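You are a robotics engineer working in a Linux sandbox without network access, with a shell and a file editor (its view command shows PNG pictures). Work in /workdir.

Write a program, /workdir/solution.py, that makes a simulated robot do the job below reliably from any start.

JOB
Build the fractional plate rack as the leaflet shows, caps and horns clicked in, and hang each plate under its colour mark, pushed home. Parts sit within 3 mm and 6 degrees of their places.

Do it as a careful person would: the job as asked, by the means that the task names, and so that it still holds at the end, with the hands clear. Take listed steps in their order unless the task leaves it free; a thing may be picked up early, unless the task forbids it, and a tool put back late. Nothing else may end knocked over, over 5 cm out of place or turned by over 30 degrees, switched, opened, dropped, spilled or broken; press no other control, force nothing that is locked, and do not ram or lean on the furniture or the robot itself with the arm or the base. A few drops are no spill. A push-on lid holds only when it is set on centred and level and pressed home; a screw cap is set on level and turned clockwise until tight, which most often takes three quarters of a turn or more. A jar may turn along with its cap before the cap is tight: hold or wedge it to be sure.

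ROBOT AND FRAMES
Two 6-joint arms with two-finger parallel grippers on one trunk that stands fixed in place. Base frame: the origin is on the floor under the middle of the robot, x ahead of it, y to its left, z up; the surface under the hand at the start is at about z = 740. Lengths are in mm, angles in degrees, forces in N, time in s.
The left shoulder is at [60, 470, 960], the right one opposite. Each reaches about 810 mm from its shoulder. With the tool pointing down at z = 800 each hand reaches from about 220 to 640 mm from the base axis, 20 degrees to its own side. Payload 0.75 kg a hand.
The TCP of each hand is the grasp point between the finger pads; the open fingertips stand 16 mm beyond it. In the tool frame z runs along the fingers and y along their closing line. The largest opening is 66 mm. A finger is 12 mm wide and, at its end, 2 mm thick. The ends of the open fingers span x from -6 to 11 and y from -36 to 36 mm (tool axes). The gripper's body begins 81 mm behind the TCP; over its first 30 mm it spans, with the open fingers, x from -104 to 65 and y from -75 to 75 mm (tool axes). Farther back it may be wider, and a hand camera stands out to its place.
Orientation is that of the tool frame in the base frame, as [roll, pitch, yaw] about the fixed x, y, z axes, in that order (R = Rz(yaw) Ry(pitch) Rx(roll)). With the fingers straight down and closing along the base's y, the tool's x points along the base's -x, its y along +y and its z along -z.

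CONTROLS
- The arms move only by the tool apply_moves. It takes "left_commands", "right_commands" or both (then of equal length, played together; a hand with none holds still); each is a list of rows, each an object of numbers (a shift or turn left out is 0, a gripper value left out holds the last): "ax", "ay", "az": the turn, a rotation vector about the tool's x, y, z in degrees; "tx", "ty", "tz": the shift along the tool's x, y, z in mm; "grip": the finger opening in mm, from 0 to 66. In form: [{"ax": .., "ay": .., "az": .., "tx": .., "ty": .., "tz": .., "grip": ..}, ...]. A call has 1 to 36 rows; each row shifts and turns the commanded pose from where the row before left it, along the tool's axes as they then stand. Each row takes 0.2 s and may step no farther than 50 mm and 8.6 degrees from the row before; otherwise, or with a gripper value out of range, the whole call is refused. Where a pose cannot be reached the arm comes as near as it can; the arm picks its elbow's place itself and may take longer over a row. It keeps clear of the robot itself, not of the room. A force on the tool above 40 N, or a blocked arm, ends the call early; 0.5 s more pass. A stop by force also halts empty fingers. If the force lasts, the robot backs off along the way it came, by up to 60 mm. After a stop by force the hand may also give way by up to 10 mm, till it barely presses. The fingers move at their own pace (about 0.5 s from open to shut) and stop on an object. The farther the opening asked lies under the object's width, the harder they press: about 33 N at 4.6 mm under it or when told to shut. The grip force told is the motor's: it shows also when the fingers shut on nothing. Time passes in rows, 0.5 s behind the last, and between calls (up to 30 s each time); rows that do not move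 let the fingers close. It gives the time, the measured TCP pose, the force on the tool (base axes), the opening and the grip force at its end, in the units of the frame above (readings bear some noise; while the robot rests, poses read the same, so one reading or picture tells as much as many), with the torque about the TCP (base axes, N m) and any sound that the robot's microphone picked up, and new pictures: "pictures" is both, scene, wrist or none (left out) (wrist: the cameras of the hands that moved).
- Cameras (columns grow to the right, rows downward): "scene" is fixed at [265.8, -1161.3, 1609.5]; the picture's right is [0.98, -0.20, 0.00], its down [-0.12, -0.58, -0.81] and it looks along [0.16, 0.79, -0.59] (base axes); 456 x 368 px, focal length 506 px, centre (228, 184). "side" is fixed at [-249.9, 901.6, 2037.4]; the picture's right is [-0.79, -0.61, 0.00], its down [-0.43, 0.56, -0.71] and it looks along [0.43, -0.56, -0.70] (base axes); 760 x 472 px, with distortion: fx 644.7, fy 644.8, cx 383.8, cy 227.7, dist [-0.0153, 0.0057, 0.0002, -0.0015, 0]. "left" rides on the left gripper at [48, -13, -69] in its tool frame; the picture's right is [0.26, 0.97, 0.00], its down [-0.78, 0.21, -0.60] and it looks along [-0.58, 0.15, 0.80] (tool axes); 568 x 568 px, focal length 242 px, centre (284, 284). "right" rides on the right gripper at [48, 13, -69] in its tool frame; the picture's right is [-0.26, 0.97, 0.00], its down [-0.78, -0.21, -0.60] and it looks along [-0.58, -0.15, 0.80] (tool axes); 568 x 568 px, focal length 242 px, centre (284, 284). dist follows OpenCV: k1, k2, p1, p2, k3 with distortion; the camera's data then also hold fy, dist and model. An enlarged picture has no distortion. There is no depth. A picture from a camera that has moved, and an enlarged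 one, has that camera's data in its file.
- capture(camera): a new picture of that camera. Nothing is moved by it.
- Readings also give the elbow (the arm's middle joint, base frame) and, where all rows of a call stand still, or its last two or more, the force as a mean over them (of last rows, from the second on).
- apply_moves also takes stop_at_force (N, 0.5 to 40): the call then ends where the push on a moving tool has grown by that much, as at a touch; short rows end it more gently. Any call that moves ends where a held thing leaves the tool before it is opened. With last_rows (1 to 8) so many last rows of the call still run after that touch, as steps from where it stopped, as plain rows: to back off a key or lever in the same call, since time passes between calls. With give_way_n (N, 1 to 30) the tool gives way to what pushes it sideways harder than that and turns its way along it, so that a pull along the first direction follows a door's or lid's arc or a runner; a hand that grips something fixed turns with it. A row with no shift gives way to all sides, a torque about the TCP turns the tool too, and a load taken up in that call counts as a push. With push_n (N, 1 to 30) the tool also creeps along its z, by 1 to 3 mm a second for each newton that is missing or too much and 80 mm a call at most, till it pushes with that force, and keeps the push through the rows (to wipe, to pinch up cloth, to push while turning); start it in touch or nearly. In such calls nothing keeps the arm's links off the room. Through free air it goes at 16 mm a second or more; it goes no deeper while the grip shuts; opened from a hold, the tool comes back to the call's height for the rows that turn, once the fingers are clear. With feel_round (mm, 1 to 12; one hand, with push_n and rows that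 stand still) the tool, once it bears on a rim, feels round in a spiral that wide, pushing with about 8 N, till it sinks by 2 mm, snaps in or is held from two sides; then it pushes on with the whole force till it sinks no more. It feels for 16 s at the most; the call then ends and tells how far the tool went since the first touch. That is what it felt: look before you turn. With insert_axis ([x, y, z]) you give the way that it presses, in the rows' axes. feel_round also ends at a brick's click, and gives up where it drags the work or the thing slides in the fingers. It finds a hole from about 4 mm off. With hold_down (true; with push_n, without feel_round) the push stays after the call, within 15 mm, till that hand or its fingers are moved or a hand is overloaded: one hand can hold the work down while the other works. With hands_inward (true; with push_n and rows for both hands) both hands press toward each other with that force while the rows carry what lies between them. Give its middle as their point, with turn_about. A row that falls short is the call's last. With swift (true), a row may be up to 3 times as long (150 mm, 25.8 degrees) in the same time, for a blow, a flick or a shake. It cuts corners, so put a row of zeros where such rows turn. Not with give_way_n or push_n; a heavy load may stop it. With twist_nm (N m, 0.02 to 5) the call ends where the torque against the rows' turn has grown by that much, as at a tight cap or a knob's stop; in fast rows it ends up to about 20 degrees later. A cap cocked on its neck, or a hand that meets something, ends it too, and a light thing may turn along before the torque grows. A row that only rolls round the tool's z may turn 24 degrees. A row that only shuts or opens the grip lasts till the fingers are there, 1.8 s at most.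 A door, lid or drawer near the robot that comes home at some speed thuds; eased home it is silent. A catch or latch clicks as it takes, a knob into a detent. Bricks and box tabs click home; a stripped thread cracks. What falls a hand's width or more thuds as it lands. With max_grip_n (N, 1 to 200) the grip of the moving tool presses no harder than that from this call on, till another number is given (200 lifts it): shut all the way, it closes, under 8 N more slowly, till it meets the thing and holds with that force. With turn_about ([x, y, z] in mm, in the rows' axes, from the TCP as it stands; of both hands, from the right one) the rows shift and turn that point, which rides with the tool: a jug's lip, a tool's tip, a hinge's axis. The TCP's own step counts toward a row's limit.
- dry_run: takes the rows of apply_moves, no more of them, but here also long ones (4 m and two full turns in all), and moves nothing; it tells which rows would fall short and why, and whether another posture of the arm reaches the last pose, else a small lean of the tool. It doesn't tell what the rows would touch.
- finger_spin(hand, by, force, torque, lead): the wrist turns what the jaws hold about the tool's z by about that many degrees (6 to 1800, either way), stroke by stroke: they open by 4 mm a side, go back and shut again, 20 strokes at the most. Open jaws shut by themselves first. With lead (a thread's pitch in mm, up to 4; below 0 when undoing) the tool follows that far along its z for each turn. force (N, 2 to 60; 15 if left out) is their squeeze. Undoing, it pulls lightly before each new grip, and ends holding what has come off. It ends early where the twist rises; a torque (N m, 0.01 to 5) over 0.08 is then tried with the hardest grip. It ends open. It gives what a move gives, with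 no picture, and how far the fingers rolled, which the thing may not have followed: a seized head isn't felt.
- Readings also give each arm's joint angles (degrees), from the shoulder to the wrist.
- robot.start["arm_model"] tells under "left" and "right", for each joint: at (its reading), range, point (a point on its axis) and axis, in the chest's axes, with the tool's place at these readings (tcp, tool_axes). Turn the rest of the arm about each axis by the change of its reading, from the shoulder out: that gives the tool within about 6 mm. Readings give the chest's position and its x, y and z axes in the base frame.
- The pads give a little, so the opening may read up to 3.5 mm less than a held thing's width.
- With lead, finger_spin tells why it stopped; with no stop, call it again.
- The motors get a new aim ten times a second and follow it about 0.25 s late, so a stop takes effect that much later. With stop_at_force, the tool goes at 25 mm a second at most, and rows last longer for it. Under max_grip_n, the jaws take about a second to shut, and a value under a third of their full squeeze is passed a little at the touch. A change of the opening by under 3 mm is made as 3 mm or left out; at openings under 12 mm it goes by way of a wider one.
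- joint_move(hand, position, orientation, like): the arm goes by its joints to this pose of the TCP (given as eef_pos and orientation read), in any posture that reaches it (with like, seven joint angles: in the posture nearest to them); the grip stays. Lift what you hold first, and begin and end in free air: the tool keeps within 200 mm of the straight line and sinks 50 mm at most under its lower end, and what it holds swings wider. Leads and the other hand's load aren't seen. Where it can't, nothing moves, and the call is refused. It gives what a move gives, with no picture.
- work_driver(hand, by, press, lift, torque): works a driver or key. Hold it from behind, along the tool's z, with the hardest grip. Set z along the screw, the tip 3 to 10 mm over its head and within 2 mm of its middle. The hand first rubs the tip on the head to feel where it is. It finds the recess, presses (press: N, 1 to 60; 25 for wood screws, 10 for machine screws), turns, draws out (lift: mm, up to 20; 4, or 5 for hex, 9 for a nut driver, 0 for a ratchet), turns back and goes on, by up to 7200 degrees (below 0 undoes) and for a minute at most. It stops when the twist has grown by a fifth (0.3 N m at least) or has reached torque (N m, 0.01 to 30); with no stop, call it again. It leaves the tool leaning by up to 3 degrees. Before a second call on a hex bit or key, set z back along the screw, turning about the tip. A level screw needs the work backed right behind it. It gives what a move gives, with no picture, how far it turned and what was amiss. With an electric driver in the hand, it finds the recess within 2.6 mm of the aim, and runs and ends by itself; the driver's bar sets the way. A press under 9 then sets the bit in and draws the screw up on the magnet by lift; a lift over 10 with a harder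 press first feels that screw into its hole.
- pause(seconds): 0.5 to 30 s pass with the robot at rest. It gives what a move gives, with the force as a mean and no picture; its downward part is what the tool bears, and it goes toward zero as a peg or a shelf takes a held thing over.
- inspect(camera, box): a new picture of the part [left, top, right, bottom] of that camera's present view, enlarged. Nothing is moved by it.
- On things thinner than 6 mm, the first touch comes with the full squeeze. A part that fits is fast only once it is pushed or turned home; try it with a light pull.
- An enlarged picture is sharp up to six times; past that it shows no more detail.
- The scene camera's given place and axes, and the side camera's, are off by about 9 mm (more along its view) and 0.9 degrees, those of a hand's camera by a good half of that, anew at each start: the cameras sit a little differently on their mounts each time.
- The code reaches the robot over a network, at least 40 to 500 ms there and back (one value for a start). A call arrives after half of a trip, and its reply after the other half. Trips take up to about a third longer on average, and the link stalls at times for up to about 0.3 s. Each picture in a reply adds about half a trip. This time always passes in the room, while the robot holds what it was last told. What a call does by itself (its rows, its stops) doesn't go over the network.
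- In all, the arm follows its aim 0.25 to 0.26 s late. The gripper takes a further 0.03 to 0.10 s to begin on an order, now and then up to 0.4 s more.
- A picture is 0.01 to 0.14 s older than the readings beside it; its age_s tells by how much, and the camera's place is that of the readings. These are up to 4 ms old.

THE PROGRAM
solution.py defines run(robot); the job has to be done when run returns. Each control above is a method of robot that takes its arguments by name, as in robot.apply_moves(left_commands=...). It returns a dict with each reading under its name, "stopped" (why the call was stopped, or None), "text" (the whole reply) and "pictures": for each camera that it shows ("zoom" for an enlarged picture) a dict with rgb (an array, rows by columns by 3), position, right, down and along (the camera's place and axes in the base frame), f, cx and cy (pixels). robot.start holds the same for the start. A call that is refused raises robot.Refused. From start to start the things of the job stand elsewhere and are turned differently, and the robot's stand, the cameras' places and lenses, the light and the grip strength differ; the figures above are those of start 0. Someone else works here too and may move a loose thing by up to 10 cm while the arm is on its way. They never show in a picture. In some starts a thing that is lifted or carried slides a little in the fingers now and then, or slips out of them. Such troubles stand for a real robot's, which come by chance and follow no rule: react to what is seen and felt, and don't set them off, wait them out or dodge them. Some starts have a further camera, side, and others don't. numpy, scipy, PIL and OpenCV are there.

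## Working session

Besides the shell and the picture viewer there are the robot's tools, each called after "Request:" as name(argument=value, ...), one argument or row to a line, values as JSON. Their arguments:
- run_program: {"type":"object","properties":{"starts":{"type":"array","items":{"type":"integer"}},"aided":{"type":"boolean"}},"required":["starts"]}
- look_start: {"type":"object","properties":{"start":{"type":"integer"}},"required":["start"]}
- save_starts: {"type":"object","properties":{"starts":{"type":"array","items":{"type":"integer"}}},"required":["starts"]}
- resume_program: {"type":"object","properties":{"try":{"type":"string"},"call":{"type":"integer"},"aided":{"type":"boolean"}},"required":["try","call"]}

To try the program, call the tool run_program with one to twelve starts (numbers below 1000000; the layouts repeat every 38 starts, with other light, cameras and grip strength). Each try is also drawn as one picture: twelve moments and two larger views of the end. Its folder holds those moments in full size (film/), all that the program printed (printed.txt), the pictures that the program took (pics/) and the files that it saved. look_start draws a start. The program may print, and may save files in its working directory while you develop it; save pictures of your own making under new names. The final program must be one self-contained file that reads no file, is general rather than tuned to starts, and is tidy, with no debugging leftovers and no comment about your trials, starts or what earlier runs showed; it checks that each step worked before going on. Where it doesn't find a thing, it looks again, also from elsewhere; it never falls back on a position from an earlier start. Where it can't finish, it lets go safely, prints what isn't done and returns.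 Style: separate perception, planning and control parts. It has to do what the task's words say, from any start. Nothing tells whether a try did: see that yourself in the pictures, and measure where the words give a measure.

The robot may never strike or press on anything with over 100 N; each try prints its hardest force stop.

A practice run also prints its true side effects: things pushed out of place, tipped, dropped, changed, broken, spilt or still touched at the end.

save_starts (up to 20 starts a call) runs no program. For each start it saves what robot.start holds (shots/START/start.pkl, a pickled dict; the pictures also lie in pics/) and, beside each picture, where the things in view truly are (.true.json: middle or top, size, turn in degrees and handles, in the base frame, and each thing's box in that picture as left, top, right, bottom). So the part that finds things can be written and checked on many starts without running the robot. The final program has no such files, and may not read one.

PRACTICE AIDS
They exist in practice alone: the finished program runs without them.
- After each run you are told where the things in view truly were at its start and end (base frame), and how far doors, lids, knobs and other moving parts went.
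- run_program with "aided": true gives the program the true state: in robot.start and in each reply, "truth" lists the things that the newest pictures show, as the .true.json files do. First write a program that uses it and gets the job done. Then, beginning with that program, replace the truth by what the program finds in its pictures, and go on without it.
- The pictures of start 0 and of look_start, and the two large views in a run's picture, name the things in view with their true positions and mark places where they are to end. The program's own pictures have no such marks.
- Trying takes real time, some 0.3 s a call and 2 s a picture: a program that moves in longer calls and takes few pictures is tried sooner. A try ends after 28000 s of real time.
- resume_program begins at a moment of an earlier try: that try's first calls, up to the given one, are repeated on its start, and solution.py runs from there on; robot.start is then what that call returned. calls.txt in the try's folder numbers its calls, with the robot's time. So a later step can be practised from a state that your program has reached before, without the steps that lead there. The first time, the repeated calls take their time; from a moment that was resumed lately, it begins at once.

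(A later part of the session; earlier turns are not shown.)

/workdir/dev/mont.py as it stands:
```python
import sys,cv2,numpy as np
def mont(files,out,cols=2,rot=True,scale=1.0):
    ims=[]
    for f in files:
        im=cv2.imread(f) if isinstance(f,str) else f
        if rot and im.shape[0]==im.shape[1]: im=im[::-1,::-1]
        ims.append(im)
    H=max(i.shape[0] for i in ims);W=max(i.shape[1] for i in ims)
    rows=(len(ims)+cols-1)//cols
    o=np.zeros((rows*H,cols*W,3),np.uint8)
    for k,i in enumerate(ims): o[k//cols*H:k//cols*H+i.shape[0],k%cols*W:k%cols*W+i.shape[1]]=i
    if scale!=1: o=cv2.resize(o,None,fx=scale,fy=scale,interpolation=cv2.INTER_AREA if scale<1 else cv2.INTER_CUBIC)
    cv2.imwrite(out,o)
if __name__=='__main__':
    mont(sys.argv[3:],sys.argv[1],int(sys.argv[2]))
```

View /workdir/tmp/a.png

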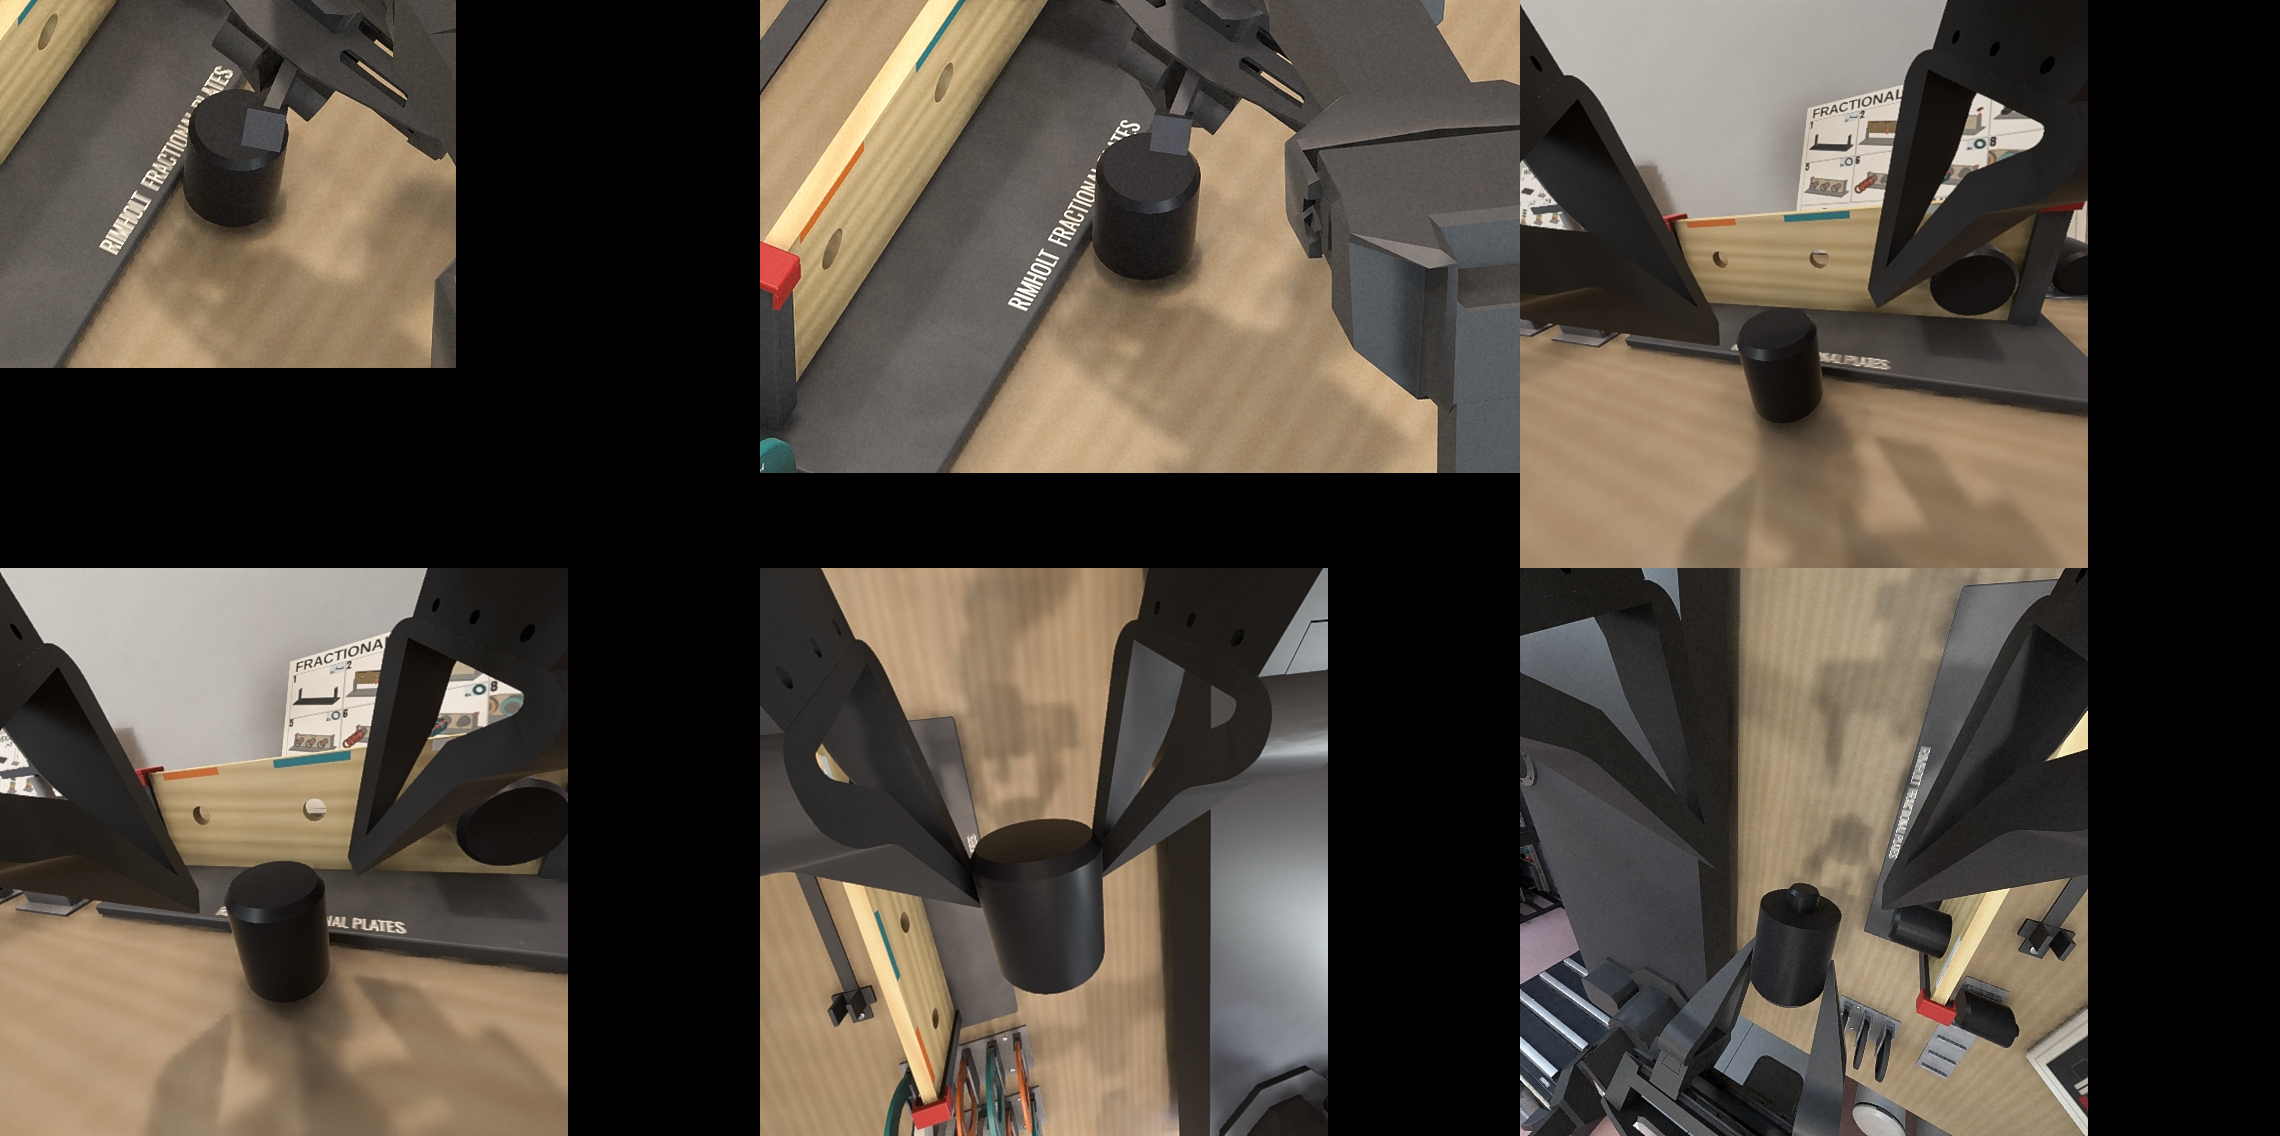

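View /workdir/runs/032_start10/d178_horn.jpg

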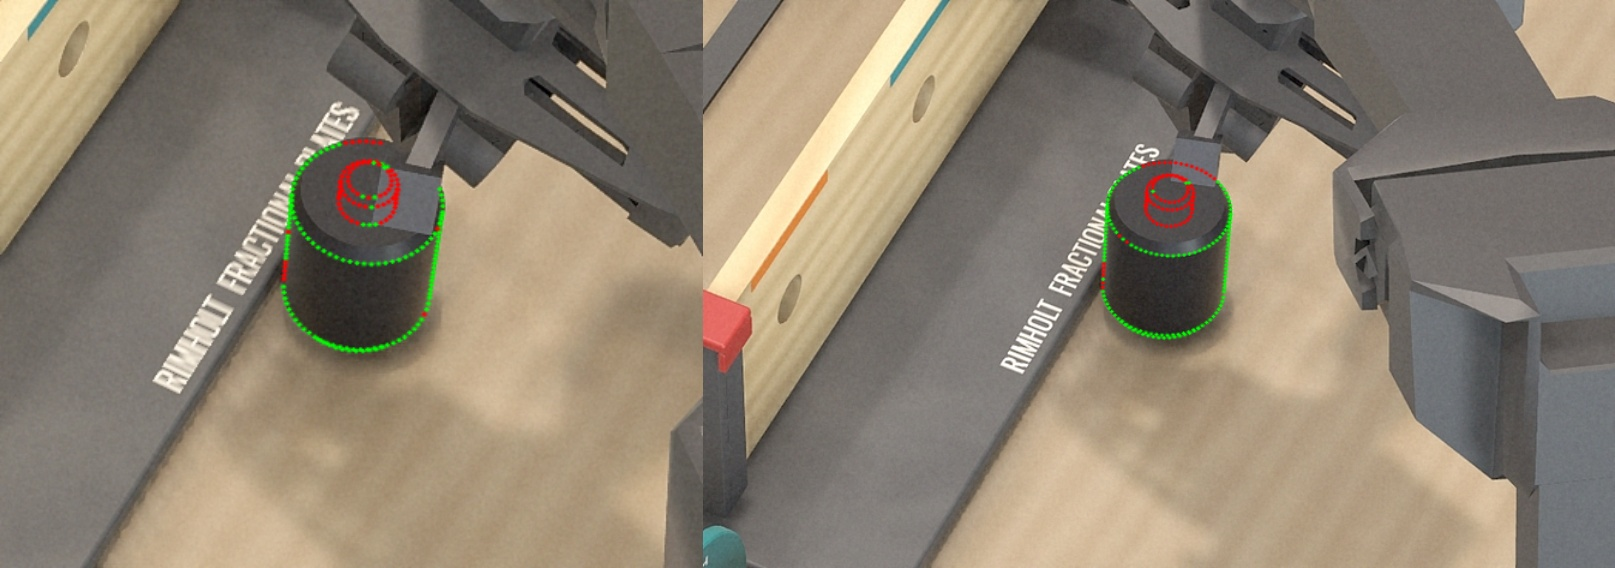

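```bash
cd /workdir && dev/lg 32 196 345 14 | cut -c1-190
```

```text
196 l grip 55.4 -> 55.1 0.0N
197 l move 71 err [0.4 0.2 0.1 0.1 0.2 -0.2] F[3.3 -7.2 -6.4] g55.1
198 r move 85 err [-0.9 -0.4 -4.3 -0.5 0. -0.] F[9.5 10.2 -1.2] g65.8
200 rack q0.75 sure 2.5 d[0.5 0.2 0. 0. 0. 0.2] at [0. 0. 0.] [0. 0. 0.] 
202 guesses 104@-31.5,67 115@-31.9,67 -50@-40.8,67
202 meas horn q0.89/297 d[5.3 0.2 -1. 0. -0.9 0.2] at [-31.9 112.2 67.3] r[-168.2 -0.4 -1.3] 
202 === STEP 5 the horn under the teal mark
202 grasp horn 0.3 right w47.4 q[16 56 59 35 61 5] z[-0. 0.5 -0.9]
203 r move 346 err [-1.1 0.5 -2. 0.5 0.7 -0.] F[-12.1 -3.3 2.] g65.8
205 r move 38 err [0.5 -0.7 -1.1 0.3 0.3 0.2] F[-2.1 -0.4 3.5] g65.8
207 r move 32 err [-1. -1.1 0.4 -0.2 0.2 0.2] F[-14.1 -5.4 6.5] g65.8
208 r grip 0 -> 50.2 29.9N
209 r grip 65.4 -> 65.0 0.1N
210 r move 70 err [0.9 0.4 -1.9 0.1 -0.2 0.1] F[13.6 2.8 -3.7] g65.0
the horn under the teal mark: the fingers did not close on the horn
212 rack q0.73 sure 2.3 d[-0.2 -0.2 0. 0. 0. 0.1] at [0. 0. 0.] [0. 0. 0.] 
216 grasp horn 0.8 right w47.4 q[29 50 68 -12 45 43] z[0.3 -0. -0.9]
217 r move 53 err [-2.1 0.2 -2.4 -0.2 0.4 0.4] F[10.7 5.8 -2.6] g65.0
219 r move 38 err [-0.7 -1.2 -2.1 -0.2 0.4 -0.2] F[-10.1 -5.6 3.1] g65.0
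221 r move 32 err [-0.8 -0.6 -1.7 -0. 0.3 -0.3] F[-9.2 -5.1 2.9] g65.0
222 r move 4 err [0.5 0.1 1.7 0.1 -0.4 0.3] F[-11.6 -5.6 2.1] g65.0
223 r grip 0 -> 46.4 30.2N
224 r move 56 err [-1.6 -1.6 -4.3 -0.1 0.1 -0.1] F[1.3 1.5 -6.2] g46.4
225 r move 299 err [-0.2 -1.7 -5.7 -0.8 0. 0.2] F[6.5 4.9 -4.8] g46.4
226 grasp horn 3.2 left w47.4 q[-54 27 74 -18 47 36] z[0.1 -0.6 -0.8]
227 l move 221 err [-1.1 0.3 -4.6 0.5 0.2 -0.2] F[1.9 -1.3 4.6] g65.0
229 l move 37 err [-1.1 -0.7 -2.2 0.7 0.5 -0.2] F[-6.6 8.5 -1.5] g65.0
231 l move 31 err [0.1 -0.9 1.7 -0.4 -0.4 -0.2] F[-3. 4.8 1.5] g65.0
232 l move 5 err [0.3 1.8 -2.9 0.5 0.2 0.4] F[-7.4 10.6 -1.8] g65.0
233 l move 3 err [-0.9 -0.3 -0.5 0.3 -0.1 -0.3] F[-6.9 10.2 -2.5] g65.0
234 l grip 0 -> 46.4 30.1N
235 r grip 55.4 -> 55.4 0.1N
236 r move 71 err [-1.1 0.7 -0.5 0.3 0.1 0.] F[6.5 4.2 -4.7] g55.4
236 carry 4.6 left w47.4 q[-64 48 81 70 47 68] z[0.8 0. -0.6]
237 r move 355 err [-0.4 -0.4 -0.9 0.6 0.1 0.] F[5.1 1.3 1.8] g55.4
238 l move 188 err [0.3 1.5 -1.8 0.4 0.2 0.2] F[1.3 -1.8 2.] g46.4
239 r move 376 err [-2.5 -1.3 -6.2 -1.1 0.2 -0.] F[-4.5 -5.6 -0.6] g66.1
242 l move 12 err [-0.9 -0.2 -0.9 0.2 0.2 -0.4] F[-5.2 9.8 2.4] g46.4
243 l move 1 err [0.1 0. -0.4 -0.1 0.1 0.1] F[-4.2 10.5 2.] g46.4
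243 touch plan right [2.8 -12.6 115.1] [0. 0.7 -0.7] [-0.7 -0.5 -0.5] q [38 50 59 47 50 -27]
244 r move 177 err [-0.8 -0.8 -9.4 -1.1 0.6 0.2] F[-12.1 -7.7 1.4] g0.0
246 r move 7 err [0.8 -0.7 0.1 0.2 -0.3 -0.1] F[-1.1 0.3 2.4] g0.0
247 r touch 12 err [2.1 0.3 3.7 0.5 -0.3 -0.4] F[1.5 1.1 4.6] g0.0
248 r push 18 moved [1.8 0.1 -0.9 0.3 0.3 -0.3] F[2.1 -1.1 23.9] g0.0
249 l touch 7 err [-9.5 -4.3 -2.5 0.1 0.2 -0.7] F[-9.5 12.5 3.5] g46.4
250 l move 10 err [1.1 0.5 0. 0.1 -0.2 -0.1] F[-4.8 9.9 2.5] g46.4
251 l touch 15 err [0.6 2. -1.1 0. 0.1 -0.1] F[-7. 12.4 3.9] g46.4
252 l push 17 moved [0.4 0.8 -1.4 0.3 0. 0.] F[-13.3 8.8 7.9] g46.4
253 TEXT heard: snap | stopped in row 5 (left hand): the arm was blocked; the commanded pose is now the measured one
253 l push 21 moved [1.1 0.1 1.1 0.5 -0.3 0.2] F[-1.4 2.1 -0.2] g46.4
254 r push 0 moved [-2.5 0.3 33.1 -0.4 -1. 0.5] F[5.7 3.4 -3.4] g0.0
254 r move 33 err [1.3 1.1 5.5 0.5 -0.7 -0.4] F[5.7 3.4 -3.4] g0.0
255 l grip 55.4 -> 55.4 0.1N
256 l move 73 err [-0.4 -0.4 1.6 -0.4 -0.1 -0.4] F[4.2 -10.2 -5.7] g55.4
257 r move 158 err [0.8 -1.5 -0.6 0.2 -0.3 -0.1] F[7.6 5.8 -1.1] g65.8
259 rack q0.75 sure 1.3 d[0.1 -0.1 0. 0. 0. 0.1] at [0. 0. 0.] [0. 0. 0.] 
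261 guesses 126@-31.9,68 125@-32.4,68 -47@-39.1,68
261 meas horn q0.88/332 d[0.4 -0.2 -0.6 0. -0.5 0.1] at [-31.9 -0.2 67.7] r[-166.6 -0.3 -0.7] 
261 === STEP 6 the bumper under the orange mark
261 grasp bumper 2.3 right w8.0 q[19 19 114 1 47 -66] z[-0. -0. -1.] q[48 60 45 48 43 -64] z[-0. 0.8 -0.6]
262 r move 272 err [1.9 1.3 1.9 0.4 0. -0.] F[7.8 4. -2.7] g25.8
264 r move 39 err [-0.3 -0.3 -0.4 0.3 -0.2 0.] F[0.1 0.6 3.3] g25.8
266 r move 10 err [-0.3 -0.8 0.8 0. -0.1 -0.1] F[1.1 0.1 3.2] g25.8
267 r grip 0 -> 7.2 30.1N
268 r move 79 err [-1.6 -0.2 -1.6 -0.2 0. -0.1] F[0.5 0. -4.9] g7.2
268 carry 2.3 right w8.0 q[48 60 45 48 43 -63] z[-0. 0.8 -0.6]
269 l move 454 err [-1.7 0.7 -2.1 -1.3 0. -0.1] F[7.1 -2.1 2.1] g55.4
270 r move 466 err [-0.4 -1.3 -8.6 -1.1 -0.3 0.6] F[-9. -11.3 2.5] g7.2
271 l move 344 err [1.6 -2.2 1.2 -0. -0.7 -0.1] F[-0.4 6.6 1.5] g66.1
274 r move 11 err [0.6 -1.7 -2.4 -0.2 0.1 -0.2] F[-10.6 -10.7 1.9] g7.2
275 r move 2 err [-0.2 -0.5 -0.6 -0.2 0.1 -0.1] F[-10.2 -11.9 2.2] g7.2
276 r touch 7 err [-1.1 -0.6 -0.3 -0. 0.1 -0.1] F[-11.1 -12.7 1.7] g7.2
277 r touch 4 err [-4.1 1.2 -1.3 -0. 0. 0.3] F[-12.3 -12.4 2.6] g7.2
278 r touch 7 err [-3.6 0.9 -1.3 -0. -0. 0.3] F[-12.4 -13. 2.3] g7.2
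279 r touch 3 err [-4.9 0.9 -1.6 0. 0. 0.3] F[-12.1 -11.9 2.8] g7.2
280 r touch 1 err [0.2 -0.8 0.1 -0.2 0. -0.1] F[-8.5 -12.3 3.6] g7.2
281 r grip 16.0 -> 16.2 0.0N
282 r move 48 err [-1.5 -0.3 -2.8 -0.4 -0. 0.1] F[11.8 11.9 -3.5] g16.2
282 touch plan left [-15. 112. 96.5] [0.6 0. -0.8] [-0. 1. 0.] q [-50 31 97 49 36 4]
283 r move 566 err [-3.5 -0.3 -0.6 0.8 -0.5 0.3] F[6.1 2. 1.6] g16.2
284 l move 173 err [-0.1 0.7 -1.5 0.2 0.4 -0.1] F[-3.9 6.2 3.2] g0.0
286 l move 15 err [-1.4 0.3 -0.4 -0.1 0.4 0.1] F[-5.9 7.7 1.] g0.0
287 TEXT stopped in row 3 (left hand): the force on the tool changed by as much as was asked; the commanded pose now lies on the row's line, as far along as the tool got
the bumper under the orange mark: the left arm has met something
290 rack q0.76 sure 1.3 d[-0.3 0.2 0. 0. 0. -0.] at [0. 0. 0.] [0. 0. 0.] 
294 guesses -13@-4.2,68 -15@-4.9,68 -22@-13.0,60 -23@-14.2,60 -33@-20.3,65 45@-45.7,67 48@-46.0,67 49@-46.3,67 47@-46.6,68
294 meas bumper q0.75/193 d[-4.3 -0.3 0. 0. 0.1 -1.4] at [-46.3 111.8 67.4] r[48.5 -0.5 -1.4] err [-0.3 0.8 0.4] yaw -91.0 tilt 90 
294 touch plan left [-15. 112. 96.5] [0.6 0. -0.8] [-0. 1. 0.] q [-50 31 96 49 36 5]
295 l move 13 err [-0.6 0.3 -1.1 -0. 0.1 -0.] F[6.6 -7.5 -3.7] g0.0
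297 l move 16 err [0.2 0.2 -0.1 -0.1 -0. -0.1] F[-7.9 8.4 3.2] g0.0
298 TEXT stopped in row 3 (left hand): the force on the tool changed by as much as was asked; the commanded pose now lies on the row's line, as far along as the tool got
the bumper under the orange mark: the left arm has met something
301 rack q0.72 sure 2.7 d[0.2 0.6 0. 0. 0. -0.1] at [0. 0. 0.] [0. 0. 0.] 
305 guesses -10@-4.3,68 -34@-11.4,63 -37@-12.9,64 -24@-14.5,60 44@-37.6,67 44@-38.0,67 45@-38.3,68 46@-38.7,68 15@-43.0,68
305 meas bumper q0.76/176 d[3.3 -0.3 0.4 0. -0.9 0.5] at [-38.7 111.7 67.8] r[48.5 -0.6 0.8] err [-0.7 0.7 0.8] yaw -88.0 tilt 91 
305 touch plan left [-15. 112. 96.5] [0.6 0. -0.8] [-0. 1. 0.] q [-50 31 96 49 36 5]
306 l move 7 err [-6.2 -1.9 0. 0.2 0.2 -0.5] F[6. -7.4 -4.1] g0.0
308 l move 17 err [-4.8 -1.1 1.4 0.1 0.3 -0.1] F[-13.3 11. 6.9] g0.0
309 l move 7 err [1.9 -0.1 0.9 -0.4 -0.3 0.2] F[-7.7 7.5 4.7] g0.0
310 l touch 32 err [-6.3 -2.8 1.2 0.2 0.3 -0.3] F[-19.2 13.1 10.7] g0.0
311 l push 6 moved [-0.1 -0.1 0.2 -0. 0.2 -0.] F[-10.9 2.4 -2.5] g0.0
312 l push 8 moved [0. 0. 0.3 -0.2 0.2 0.3] F[-9.5 -2.2 -3.1] g0.0
313 l push 0 moved [-0.1 -0.1 -0.2 0.1 0.1 -0.2] F[1. -1.5 0.9] g0.0
314 l move 47 err [1.6 2.4 -0.1 0.2 0.3 0.1] F[6.6 -8.5 -4.4] g0.0
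315 r move 393 err [1.9 -0.5 -6. -1.1 -0. 0.2] F[-5.2 -4.6 1.9] g66.1
317 guesses 132@-9.5,67 132@-10.0,67 134@-10.5,67 -41@-18.5,67 -43@-19.5,67 -112@-30.6,67 -121@-35.1,68 -130@-41.9,68 -129@-47.4,68
317 meas bumper q0.86/369 d[3.5 -0.4 0. 0. -0.3 -0.3] at [-10.5 111.6 67.4] r[48.5 -0.4 -0.2] err [-0.5 0.6 0.4] yaw -89.0 tilt 91 
317 === STEP 7 the bumper under the teal mark
317 grasp bumper 0.2 right w8.0 q[16 24 106 1 51 -70] z[0. 0. -1.] q[44 47 63 28 51 -55] z[-0. 0.5 -0.9]
318 r move 306 err [-2. -1.5 -1.9 0. 0.3 -0.2] F[-8.3 -0.5 0.1] g26.1
320 r move 35 err [-0.2 -0.1 0.4 0.1 0.1 0.4] F[1.6 -0.3 3.9] g26.1
322 r move 13 err [0.1 0.2 -1. 0.1 -0.1 0.] F[1.2 -0.5 3.] g26.1
323 r grip 0 -> 7.2 29.8N
324 r move 80 err [-1.1 0.4 -0.6 -0.1 0.3 -0.1] F[0.7 0.1 -5.3] g7.2
324 carry 0.1 right w8.0 q[45 47 63 28 51 -54] z[-0. 0.5 -0.9]
325 l move 366 err [-1.1 0. -2.2 -0.7 0.2 -0.1] F[7.3 -1.1 2.4] g0.0
326 r move 372 err [-0.1 -4.3 -6.5 -1. 0.5 0.] F[-8.6 -8.5 1.9] g7.2
327 l move 449 err [-1.4 2. -6. 1. -0.4 -0.] F[-0.9 12.6 0.3] g65.5
330 r move 10 err [1.8 -0.7 -2.3 -0.1 -0.1 0.] F[-8.7 -8.4 1.4] g7.2
331 r move 3 err [-0.4 -0.4 -0.6 -0.2 -0.2 0.4] F[-7.2 -6.9 0.6] g7.2
332 r touch 8 err [-0.8 0.2 -1. -0.2 0.1 0.1] F[-9.8 -8.3 0.7] g7.2
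333 r touch 6 err [-1.5 1.6 -1.6 0.1 0.1 0.2] F[-10.6 -8.6 1.2] g7.2
334 r touch 7 err [-1.3 1.6 -1.2 -0. 0.1 0.2] F[-10.6 -10.1 1.2] g7.2
335 r touch 1 err [0.8 -0.5 0.5 -0.2 -0. -0.3] F[-6.8 -7.6 5.] g7.2
336 r grip 16.0 -> 16.2 0.1N
337 r move 47 err [-0.5 0.7 -2.8 -0.3 -0.1 0.3] F[10.2 10. -2.2] g16.2
337 touch plan left [-15. 0. 96.5] [0.6 0. -0.8] [-0. 1. 0.] q [-59 46 71 49 48 3]
338 r move 478 err [-1.3 -1. -1.3 0.7 -0.1 0.] F[6.8 0.6 1.7] g16.2
339 l move 174 err [1. 1. -0.3 0.1 0.1 0.] F[-0.5 -1.2 3.] g0.0
341 l move 15 err [-0.3 -1.1 -0. -0.2 0.1 -0.1] F[-7.3 11.4 2.5] g0.0
342 l touch 41 err [-7. -5.5 0.7 -0. 0.1 -0.5] F[-11.2 12.1 4.1] g0.0
343 l push 6 moved [-0. -0. 0.1 -0. 0. -0.] F[-4.3 -6.2 -3.7] g0.0
344 l push 8 moved [0.1 -0. 0.1 -0.2 0.1 0.] F[-5.7 -5.9 -5.3] g0.0
345 l push 0 moved [-0.2 -0.3 -0.3 -0.1 -0.2 0.2] F[4.3 -7.6 -0.2] g0.0
```

```bash
cd /workdir && dev/lg 32 380 550 14 | cut -c1-190; grep -E 'eye|kit' runs/032_start14/log.txt
```

```text
380 l move 380 err [-2.3 1.1 -1.6 0.3 0.1 -0.4] F[-5.8 5.7 3.9] g65.8
382 guesses 143@-9.8,67 145@-10.3,67 144@-10.8,67 -29@-18.4,67 -36@-19.9,67 -66@-23.6,68 -122@-35.2,68 -132@-41.2,68 -129@-49.6,67
382 meas bumper q0.88/382 d[-0.3 -0.2 -0. -0. -0.2 -0.] at [-10.3 -112.2 67.4] r[8.9 -0.2 -0.] err [-0.3 0.8 0.4] yaw -90.0 tilt 91 
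382 === STEP 9 orange plate 1
382 grasp orange 0.1 left w4.0 q[-28 21 108 2 48 60] z[0. 0. -1.] q[-42 37 76 3 65 46] z[0. 0. -1.]
383 l move 189 err [-1. -1.4 -1.9 -0.2 0.6 0.] F[-1.2 -0.4 -4.4] g22.3
385 l move 35 err [-0.7 1.2 -0.1 -0.1 0.2 0.] F[2.6 -0.8 3.4] g22.3
387 l move 18 err [0.8 0.8 0.5 -0. 0.1 0.1] F[1.9 -0.4 3.1] g22.3
388 l grip 0 -> 3.5 29.8N
389 l move 112 err [-0.6 -0.7 -0.7 -0.1 0.2 -0.1] F[-0.5 0.7 -7.] g3.5
389 carry 0.0 left w4.0 q[-42 37 75 3 66 46] z[-0. 0. -1.]
390 r move 419 err [-2.3 -0.1 -0.7 0.5 -0.2 0.1] F[6.1 2.1 2.2] g0.0
391 l move 175 err [-1.2 2. -2.2 0.8 0. -0.2] F[-7.7 8.6 0.2] g3.5
392 r move 498 err [1.3 -3. -7.8 -1.1 -0.5 -0.3] F[-2.4 -8.4 1.6] g65.8
395 l move 7 err [-0.5 -0.9 -0.8 -0. -0.1 -0.3] F[-9.2 8.3 -0.3] g3.5
396 l touch 5 err [-3.8 -2.6 0.2 0.1 0.3 -0.2] F[-12.7 8.8 0.9] g3.5
397 l touch 3 err [-6.6 -4.7 1.1 -0. 0.4 -0.6] F[-14.4 9.2 3.5] g3.5
398 l move 13 err [0.7 0.2 -0.9 -0. -0.2 0.3] F[10.2 -10. -3.6] g3.5
orange plate 1: the orange has caught on the horn
400 rack q0.68 sure 5.4 d[1.5 0.3 0. 0. 0. 0.2] at [1.5 0.3 0.] [0. 0. 0.2] 
400 carry 0.0 left w4.0 q[-42 37 76 2 64 46] z[-0. -0. -1.]
401 l move 5 err [-0.1 0. -0.6 -0.2 0. 0.2] F[9.9 -9.6 -3.5] g3.5
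404 l move 6 err [-1.1 -0.7 0.1 0.1 0.3 0.] F[-9.5 8.4 -0.8] g3.5
405 l touch 6 err [-3.3 -1.7 1.1 0.2 0.6 -0.4] F[-12.1 9.2 2.4] g3.5
406 l touch 7 err [-1.3 -1. 0.8 -0.2 0.4 -0.2] F[-10.1 7.3 1.9] g3.5
407 l touch 5 err [-1. -1.4 0.7 -0.1 0.3 -0.4] F[-10.6 7.5 0.5] g3.5
408 l touch 1 err [1. 0.6 3.3 -0. -0. 0.3] F[0.9 0.7 8.2] g3.5
409 l grip 12.0 -> 12.2 0.0N
410 l move 55 err [-1.1 -0.8 -1.1 0. -0. -0.] F[0.2 0.6 -5.7] g12.5
410 touch plan left [-17.8 112.2 96.5] [0.6 0. -0.8] [-0. 1. 0.] q [-50 31 97 50 36 4]
411 r move 501 err [0. 1. 1.3 0.5 0.1 -0.1] F[6.1 1.7 2.1] g65.8
412 l move 74 err [1. 2.4 -2.3 0.5 -0. 0.1] F[-4.9 6.7 3.5] g0.0
414 l move 14 err [-0.7 -1.1 -0.3 -0. 0. -0.] F[-5.8 7.4 1.6] g0.0
415 l touch 37 err [-6.8 -5. 1.2 -0.2 0.3 -0.7] F[-14. 10.9 7.4] g0.0
416 l push 6 moved [-0. -0.1 0.2 -0.1 0.1 0.2] F[-6.4 -1.9 -4.2] g0.0
417 l push 8 moved [0.1 0.1 0.3 -0.4 0.1 0.5] F[-6.3 -3.2 -4.8] g0.0
418 l push 0 moved [-3.2 -3.1 2. -0.1 0. -0.3] F[0.6 -1.1 1.2] g0.0
419 l move 49 err [-0.4 -0.2 -0.6 -0.1 0.2 -0.] F[7.2 -7.9 -3.8] g0.0
420 r move 388 err [-0.8 -3.8 -5.9 -1. 0.3 0.2] F[-4.6 -5. 2.2] g65.8
422 guesses 111@-15.8,66 114@-16.3,66 117@-16.9,67 129@-18.2,67 -127@-26.3,67 -150@-31.2,67 -176@-38.2,67 -194@-46.4,67 -183@-51.4,67
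422 meas orange q0.78/466 d[5.7 -0.5 0.5 -0. -0.3 0.3] at [-18.2 111.6 67.3] r[0.2 -0.3 0.4] err [-0.2 0.6 1.3] yaw -90.0 tilt 91 
422 touch plan left [-17.8 112.2 96.5] [0.6 0. -0.8] [-0. 1. 0.] q [-50 31 97 50 36 4]
423 l move 28 err [-1.1 -1.2 1.1 0. 0.3 -0.4] F[-7.5 6.9 2.8] g0.0
425 l move 14 err [-1.3 -2.5 1.3 -0.1 -0. -0.5] F[-8.2 6.3 3.8] g0.0
426 l move 2 err [-0.5 -0.5 1. 0. -0.1 0.2] F[-7.7 7.3 4.7] g0.0
427 l touch 8 err [-6.5 -1.2 1.4 0.2 0.1 -0.2] F[-16.8 11.8 10.4] g0.0
428 l push 6 moved [-0.2 -0. 0.3 -0. 0.2 -0.] F[-8.3 -1. -3.3] g0.0
429 l push 8 moved [-0.1 0.2 0.3 0. 0.3 0.4] F[-8.1 -2.7 -2.3] g0.0
430 l push 0 moved [-0.3 0.9 -0.1 0.1 0. 0.4] F[-2. 2.5 0.7] g0.0
431 l move 19 err [3.6 4. 1.1 0. -0.3 0.5] F[7.5 -7.8 -2.5] g0.0
433 guesses 96@-15.0,67 103@-15.6,67 106@-16.1,67 112@-16.6,68 -138@-28.8,67 -158@-34.4,67 -167@-41.6,67 -181@-45.8,67 -196@-51.4,67
433 meas orange q0.75/451 d[7.2 -0.4 0.7 -0. -0.3 0.5] at [-16.6 111.7 67.5] r[0.2 -0.3 0.6] err [-0.6 0.7 1.5] yaw -90.0 tilt 91 
433 touch plan left [-17.8 112.2 96.5] [0.6 0. -0.8] [-0. 1. 0.] q [-50 31 97 50 36 4]
434 l move 1 err [1.5 2. 0.9 0.2 -0.2 0.4] F[-5.6 10.3 5.2] g0.0
436 l move 12 err [-3.2 -3.8 1.4 -0. -0.1 -0.4] F[-8.5 7. 6.6] g0.0
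437 l move 2 err [-1.8 -3.4 1.3 -0. 0.1 -0.5] F[-9.5 6.9 6.8] g0.0
438 l move 2 err [-1.6 -1.8 1.2 -0.3 -0.3 -0.3] F[-10.3 6.9 8.6] g0.0
439 l move 1 err [-0.3 -1.3 1.2 0. -0.3 0.1] F[-10.5 8.1 10.] g0.0
440 TEXT stopped in row 3 (left hand): the force on the tool changed by as much as was asked; the commanded pose now lies on the row's line, as far along as the tool got
orange plate 1: the left arm has met something
443 rack q0.70 sure 4.6 d[-0.2 -0.7 0. 0. 0. 0.2] at [1.3 -0.4 0.] [0. 0. 0.3] 
447 guesses 56@-16.1,67 56@-16.3,67 56@-16.5,67 57@-16.8,68 54@-17.0,68 56@-17.3,68 -75@-38.2,73 -108@-48.0,66 -108@-54.9,70
447 meas orange q0.70/290 d[7.6 -0.3 1. -0. 0.3 -0.9] at [-16.8 111.1 67.8] r[0.2 0.3 -0.6] err [-0.8 0.1 1.8] yaw -90.0 tilt 91 
447 touch plan left [-18.3 111.5 96.5] [0.6 0. -0.8] [-0. 1. 0.] q [-50 31 97 49 36 4]
448 l move 12 err [6.2 6. 0.7 -0.1 -0.4 0.5] F[7.5 -6.3 0.1] g0.0
450 l move 10 err [-1.6 -0.4 1.2 0.2 0.1 0.4] F[-9.5 9.3 7.4] g0.0
451 l touch 9 err [-6.5 -4.9 1.1 -0. 0.2 -0.6] F[-16.6 12.6 13.5] g0.0
452 l push 6 moved [-0.2 -0.1 0.3 -0.1 0.1 0.2] F[-7.7 2.2 -0.7] g0.0
453 l push 8 moved [0.1 0.1 0.2 -0.1 0.1 0.1] F[-9.4 0.8 -2.7] g0.0
454 l push 0 moved [-0.2 -0.2 -0.3 0.1 0.1 -0.] F[-3.4 4.5 3.3] g0.0
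455 l move 20 err [0.8 -1.5 0.9 -0.1 -0.1 -0.2] F[7.1 -7.7 0.1] g0.0
457 guesses 90@-15.4,67 97@-15.9,67 102@-16.4,67 107@-17.1,68 -151@-29.4,67 -153@-33.8,67 -157@-37.3,68 -193@-47.6,67 -201@-50.6,67
457 meas orange q0.73/465 d[7.3 -0.3 0.7 0. -0.3 0.3] at [-17.1 111.1 67.5] r[0.2 -0.3 0.7] err [-1.1 0.1 1.5] yaw -90.0 tilt 91 
457 === STEP 10 orange plate 2
457 grasp orange 0.3 left w4.0 q[-23 31 92 3 56 65] z[-0. 0. -1.] q[-41 36 78 3 64 47] z[-0. 0. -1.]
458 l move 173 err [-3.6 -3. -6.5 -0.3 0.8 -0.2] F[-10.8 3.4 0.] g22.0
460 l move 32 err [0. -1.2 -0. -0.5 -0.1 -0.2] F[1.9 -1. 3.1] g22.0
462 l move 18 err [0.8 1.5 1. 0.2 0.1 0.1] F[2.2 -0.2 3.9] g22.0
463 l move 4 err [-1. -1.4 -0.4 -0.4 -0.2 0.1] F[2.1 0. 3.4] g22.0
464 l move 1 err [-1.1 -0.2 -0.2 0. 0.2 -0.1] F[1.5 -1.5 3.9] g22.0
465 l grip 0 -> 3.5 30.2N
466 l move 112 err [-0.6 0.9 -0.5 0.2 0. -0.] F[0. -0.1 -6.6] g3.5
466 carry 1.2 left w4.0 q[-42 36 78 3 64 46] z[-0. 0. -1.]
467 l move 192 err [0.6 -1.2 -0.7 0.2 -0.3 -0.2] F[-8. 7.2 0.6] g3.5
468 r move 180 err [1.9 -1.1 -3.5 -0.6 -0.1 -0.3] F[-1.3 -10.7 1.2] g65.8
471 l move 7 err [-1. -0.5 -0.8 0.1 0.1 -0.] F[-10. 7.1 0.1] g3.5
472 l touch 5 err [-5.1 -3. 0.8 0. 0.5 -0.5] F[-13.7 8.6 2.6] g3.5
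473 l touch 2 err [-7.9 -4.7 1.6 0.1 0.9 -0.9] F[-15. 9.2 3.4] g3.5
474 l move 13 err [-1.1 -0.5 -0.2 -0. -0.1 0.2] F[10.5 -9. -4.8] g3.5
orange plate 2: the orange has caught on the horn
476 rack q0.66 sure 2.0 d[0.3 0.1 0. 0. 0. -0.1] at [1.3 -0.4 0.] [0. 0. 0.3] 
476 carry 0.2 left w4.0 q[-41 36 79 2 63 47] z[-0. -0. -1.]
477 l move 6 err [1.2 0.1 -0.3 0.1 0.2 -0.1] F[9.5 -9.1 -4.2] g3.5
480 l move 7 err [-0.4 0.7 -0.1 -0.2 0.1 -0.1] F[-10.4 7.5 -0.2] g3.5
481 l touch 5 err [-4.4 -1.9 1.3 0.2 0.6 -0.6] F[-14.6 9.4 3.3] g3.5
482 l touch 3 err [-7.3 -4.3 2. 0.1 0.8 -0.7] F[-15.4 11. 4.] g3.5
483 l move 14 err [-1.4 -0.8 0.7 -0. -0.1 -0.1] F[9.8 -9.1 -2.4] g3.5
orange plate 2: the orange has caught on the horn
485 rack q0.67 sure 3.6 d[0.7 0.1 0. 0. 0. -0.1] at [2.1 -0.4 0.] [0. 0. 0.3] 
485 carry 0.2 left w4.0 q[-41 36 79 1 62 47] z[-0. -0. -1.]
486 l move 6 err [0.6 -0.3 0. 0.2 0.1 0.1] F[9.3 -8.4 -2.7] g3.5
489 l move 7 err [0. 0.7 -0.4 0. 0.2 0.] F[-9.4 7.9 -0.7] g3.5
490 l touch 2 err [-6.9 -1.5 -2. 0.7 1.2 -0.5] F[-13.3 9.1 1.4] g3.5
491 l move 9 err [-0.5 -1.4 -0.9 -0.1 -0.1 0.] F[10.4 -8.2 -4.8] g3.5
orange plate 2: the orange has caught on the horn
493 rack q0.67 sure 0.5 d[-0. 0.1 0. 0. 0. -0.] at [2.1 -0.4 0.] [0. 0. 0.3] 
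493 carry 0.2 left w4.0 q[-41 35 80 1 62 48] z[-0. -0. -1.]
494 l move 3 err [0.8 0.6 -0.7 0.3 0.4 -0.] F[9.3 -9. -4.9] g3.5
497 l move 7 err [-0.3 0.7 0.2 -0.3 -0.4 -0.1] F[-9.2 8.8 -0.6] g3.5
498 l touch 4 err [-4.8 -2.8 1.3 0.1 0.3 -0.3] F[-13.8 8.9 2.4] g3.5
499 l touch 2 err [-8.2 -4.4 2. 0. 0.7 -0.7] F[-16.5 9.7 5.2] g3.5
500 l move 11 err [0.7 -1.3 -0.1 0. -0.2 -0.4] F[9.4 -8.1 -3.7] g3.5
orange plate 2: the orange has caught on the horn
502 rack q0.67 sure 0.9 d[0.2 -0.1 0. 0. 0. -0.] at [2.1 -0.4 0.] [0. 0. 0.3] 
502 carry 0.2 left w4.0 q[-40 35 80 0 61 48] z[-0. -0.1 -1.]
503 l move 6 err [0.1 0.3 -0.7 0.2 0.3 0.4] F[9.4 -9.6 -3.8] g3.5
506 l move 7 err [-0.6 0.3 -0.2 -0.2 0.2 -0.1] F[-9.3 7. 0.1] g3.5
507 l touch 4 err [-4.7 -1.8 1.1 0.1 0.6 -0.7] F[-13.1 9.2 3.2] g3.5
508 l touch 2 err [-7.9 -3.5 1.9 0.3 1. -0.7] F[-12.7 6.6 5.6] g3.5
509 l move 11 err [0.5 -0.8 -0.9 0.1 -0.2 -0.1] F[10.7 -8.6 -4.1] g3.5
orange plate 2: the orange has caught on the horn
511 rack q0.67 sure 0.6 d[0.1 -0. 0. 0. 0. -0.] at [2.1 -0.4 0.] [0. 0. 0.3] 
511 carry 0.2 left w4.0 q[-40 35 81 0 61 48] z[-0. -0.1 -1.]
512 l move 3 err [-0.4 -1.5 0.2 0.3 0.2 -0.2] F[9.1 -8.5 -3.1] g3.5
515 l move 9 err [0.4 0.6 -0.2 0.2 0. 0.] F[-10.5 6.9 -0.8] g3.5
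516 l touch 2 err [-6.8 -0.9 -1.4 0.3 0.5 -0.6] F[-13.1 8.6 -0.2] g3.5
517 l move 9 err [-0.5 0.3 -1.3 -0.1 -0. 0.2] F[9.4 -8.3 -3.7] g3.5
orange plate 2: the orange has caught on the horn
519 rack q0.66 sure 0.9 d[0.1 0.1 0. 0. 0. 0.] at [2.1 -0.4 0.] [0. 0. 0.3] 
519 carry 0.2 left w4.0 q[-40 35 81 -1 60 49] z[-0. -0.1 -1.]
520 l move 3 err [0.4 0.1 0.8 -0.1 -0.2 -0.1] F[9.4 -8.8 -4.1] g3.5
523 l move 8 err [0.1 0.6 -0.2 0.1 -0. 0.2] F[-9.9 7.6 0.1] g3.5
524 l touch 3 err [-6.6 -2.5 -1.6 0.2 0.8 -0.4] F[-14.9 9.7 0.] g3.5
525 l move 11 err [-1.6 -1.9 0.9 -0.1 0. 0.] F[10.2 -7.7 -4.5] g3.5
orange plate 2: the orange has caught on the horn
527 rack q0.67 sure 3.1 d[0.7 0. 0. 0. 0. -0.1] at [2.7 -0.3 0.] [0. 0. 0.2] 
527 carry 0.2 left w4.0 q[-40 34 82 -1 60 49] z[-0. -0.1 -1.]
528 l move 5 err [0.4 0.5 -0.2 -0.1 0.2 0.] F[9.5 -9.3 -3.6] g3.5
530 bear right q0.45/1285 [0.1 0. 0. 0. 0. -0.] BAD
531 l move 7 err [-0.3 1.3 0.3 0. -0. -0.] F[-9.4 6.4 0.3] g3.5
532 l move 3 err [-0.3 -1.4 -0.9 0. 0.2 -0.4] F[-10.3 5.8 0.] g3.5
533 l move 1 err [-0.5 -0. -0.9 -0.1 0.2 0.1] F[-10.7 7.4 -0.2] g3.5
534 l touch 2 err [-7.1 -2.2 -1.7 0.4 0.8 -0.6] F[-15.1 9.2 0.1] g3.5
535 l move 8 err [0.3 -1. 0.3 -0.1 0. 0.1] F[10.5 -7.9 -3.8] g3.5
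orange plate 2: the orange has caught on the horn
Stopped: orange plate 2 could not be put in.
535 carry 0.3 left w4.0 q[-21 30 94 -3 53 70] z[-0. -0.1 -1.]
536 l move 189 err [-1.4 -0.1 -2.2 -0.2 0.5 0.] F[-10.7 4.6 -2.4] g3.5
537 r move 126 err [2. -0.3 -5.1 -0.5 0.1 -0.2] F[-5.5 -13.3 -0.8] g65.8
540 l move 68 err [0.1 0.1 0.5 -0. 0. 0.1] F[0.5 -1.4 3.3] g3.5
543 l move 6 err [0.3 0.8 0.1 -0.2 0. 0.] F[1.9 -0.2 3.5] g3.5
544 l touch 33 err [2.7 -0.8 0.8 -0.2 -0.5 -0.4] F[4. 0.3 2.4] g3.5
545 l grip 12.0 -> 11.6 0.1N
546 l move 56 err [-0.6 -1.6 -0.4 -0.3 0.1 -0.3] F[-0.4 0.3 -5.5] g11.6
547 l move 260 err [-2.3 0.8 -0.9 -0.5 -0.3 -0.3] F[6.7 -1.5 2.3] g66.1
548 r move 618 err [-0.9 -0.3 -2.1 1.3 0.1 -0.3] F[6. 1. 1.6] g65.8
Not done: orange plate 2, orange plate 3, orange plate 4, teal plate 1, teal plate 2, teal plate 3, teal plate 4, white plate 1, white plate 2.
548 cpu 131
[3 2s] eye left 0.76 [-9.2 -0.2  6.5  0.2 -0.1 -0.4]
[6 6s] eye right 0.87 [ 0.6 -3.7  4.1  0.2  0.1 -0.2]
[10 6s] kit (array([486.4,  29.7, 740. ]), array([0. , 0. , 0.3]))
```

```bash
cd /workdir && grep -h ' eye ' runs/03[12]_start*/log.txt | cut -c1-80; ls runs/032_start14/pics | head -30 | tr '\n' ' '; cat runs/032_start14/pics/003_left.json 2>/dev/null | head -50; cat dev/g.py | head -60
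```

```text
[3 2s] eye left 0.89 [-3.1  1.6 -4.9 -0.1  0.1  0.1]
[6 6s] eye right 0.92 [-3.8  2.2  2.5 -0.  -0.   0. ]
[3 2s] eye left 0.88 [-2.9  1.4  1.7 -0.1  0.1  0.1]
[6 4s] eye right 0.89 [-0.9 -3.2  3.4  0.1 -0.  -0.1]
[3 1s] eye left 0.89 [ 2.4  1.7 -1.2  0.1  0.  -0.2]
[6 4s] eye right 0.9 [-3.6 -4.9 -0.6  0.1  0.  -0.1]
[3 2s] eye left 0.87 [-0.6  1.   0.9  0.1 -0.1 -0.3]
[6 5s] eye right 0.88 [ 0.7  3.1  1.8  0.1  0.1 -0.1]
[3 1s] eye left 0.87 [ 3.1 -3.5 -6.9  0.1 -0.1  0.1]
[6 4s] eye right 0.92 [-2.9 -0.5  7.9 -0.1  0.   0.1]
[3 2s] eye left 0.9 [ 5.3  3.7 -2.5 -0.  -0.  -0.1]
[6 5s] eye right 0.85 [ 6.8  5.  -6.6 -0.2 -0.1  0.3]
[3 4s] eye left 0.86 [ 0.7 -7.6 -8.1 -0.1 -0.1  0.2]
[6 6s] eye right 0.86 [ 1.5  1.7  0.1  0.1  0.1 -0.1]
[3 2s] eye left 0.79 [-0.4  0.2 -0.2 -0.1 -0.   0.2]
[6 5s] eye right 0.77 [ 1.6  2.9 -6.1  0.2 -0.  -0.3]
[3 4s] eye left 0.89 [-0.1 -0.4 -6.4 -0.3 -0.   0.4]
[6 6s] eye right 0.88 [-2.6  1.3  6.   0.1  0.1 -0.1]
[3 2s] eye left 0.88 [ 1.6 -1.5 -6.   0.   0.1  0.1]
[6 4s] eye right 0.88 [-2.4 -3.   8.8  0.1  0.1 -0.2]
[3 2s] eye left 0.89 [-3.1  1.6 -4.9 -0.1  0.1  0.1]
[6 6s] eye right 0.93 [-3.8  2.2  2.5 -0.  -0.   0. ]
[3 2s] eye left 0.88 [-2.9  1.4  1.7 -0.1  0.1  0.1]
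[6 4s] eye right 0.89 [-0.9 -3.2  3.4  0.1 -0.  -0.1]
[3 2s] eye left 0.76 [-9.2 -0.2  6.5  0.2 -0.1 -0.4]
[6 6s] eye right 0.87 [ 0.6 -3.7  4.1  0.2  0.1 -0.2]
[3 2s] eye left 0.89 [ 5.3  3.8 -2.5 -0.  -0.  -0.1]
[6 6s] eye right 0.85 [ 6.8  5.  -6.6 -0.2 -0.1  0.3]
[3 2s] eye left 0.82 [ 1.6 -2.7 -2.8  0.2  0.  -0.1]
[6 4s] eye right 0.88 [ 1.9 -2.4  6.3 -0.1  0.   0.2]
[3 2s] eye left 0.79 [-0.4  0.2 -0.2 -0.1 -0.   0.1]
[6 5s] eye right 0.8 [ 1.5  2.9 -6.1  0.2 -0.  -0.3]
[3 4s] eye left 0.89 [-0.1 -0.4 -6.4 -0.3 -0.   0.4]
[6 6s] eye right 0.88 [-2.6  1.3  6.   0.1  0.1 -0.1]
[3 2s] eye left 0.88 [ 1.6 -1.5 -6.   0.   0.1  0.1]
[6 4s] eye right 0.88 [-2.4 -3.   8.8  0.1  0.1 -0.2]
000_left.json 000_left.png 000_right.json 000_right.png 000_scene.json 000_scene.png 000_side.json 000_side.png 002_left.json 002_left.png 003_zoom.json 003_zoom.png 006_right.json 006_right.png 007_zoom.json 007_zoom.png 008_scene.json 008_scene.png 009_right.json 009_right.png 010_left.json 010_left.png 011_side.json 011_side.png 012_scene.json 012_scene.png 013_right.json 013_right.png 014_left.json 014_left.png import sys,pickle;sys.path.insert(0,'/workdir');sys.path.insert(0,'/workdir/dev')
from core import *
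from mont import mont
np.set_printoptions(precision=2,suppress=True,linewidth=200)
def tcp_of(s,h): return pose(s[h+'_eef_pos'],Rotation.from_euler('xyz',s[h+'_orientation'],degrees=True).as_matrix())
def nominal_eye(h):
    d=pickle.load(open('/workdir/shots/0/start.pkl','rb'));return inverse(tcp_of(d,h))@given_camera(d['pictures'][h])
def bright(rgb,gam=.7): return np.ascontiguousarray((255*(rgb[:,:,::-1]/255.)**gam).astype(np.uint8))
def wire(im,pic,cam,bodies,col=(0,255,0)):
    for b in bodies:
        for s in b.solids:
            if isinstance(s,Hull):
                for a,d in zip(s.start,s.span):
                    P=apply(b.pose,[a,a+d])
                    if (apply(inverse(cam),P)[:,2]<20).any(): continue
                    p=(pic.project(cam,P)-.5)*16;cv2.line(im,tuple(p[0].astype(int).tolist()),tuple(p[1].astype(int).tolist()),col,1,cv2.LINE_AA,4)
            else:
                P=apply(b.pose,s.outline(apply(inverse(b.pose),cam[:3,3]),2)[0])
                for p in pic.project(cam,P[apply(inverse(cam),P)[:,2]>20]): cv2.circle(im,(int((p[0]-.5)*16),int((p[1]-.5)*16)),10,col,-1,cv2.LINE_AA,4)
    return im
def overlay(e,gam=.7):
    im=bright(e.picture.rgb,gam);a=e.agreement()
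    for p,k in zip(e.pixels,a): cv2.circle(im,(int((p[0]-.5)*16),int((p[1]-.5)*16)),16,(0,255,0) if k>.4 else (0,0,255),-1,cv2.LINE_AA,4)
    return im
def loadpic(f):
    r=pickle.load(open(f,'rb'));d=list(r['pictures'].values())[0];return r,Picture(d),given_camera(d)
def _ss(s,d): s.__dict__.update(d);s.shades=cv2.GaussianBlur(shade(s.rgb),(0,0),0.8)
Picture.__setstate__=_ss
```

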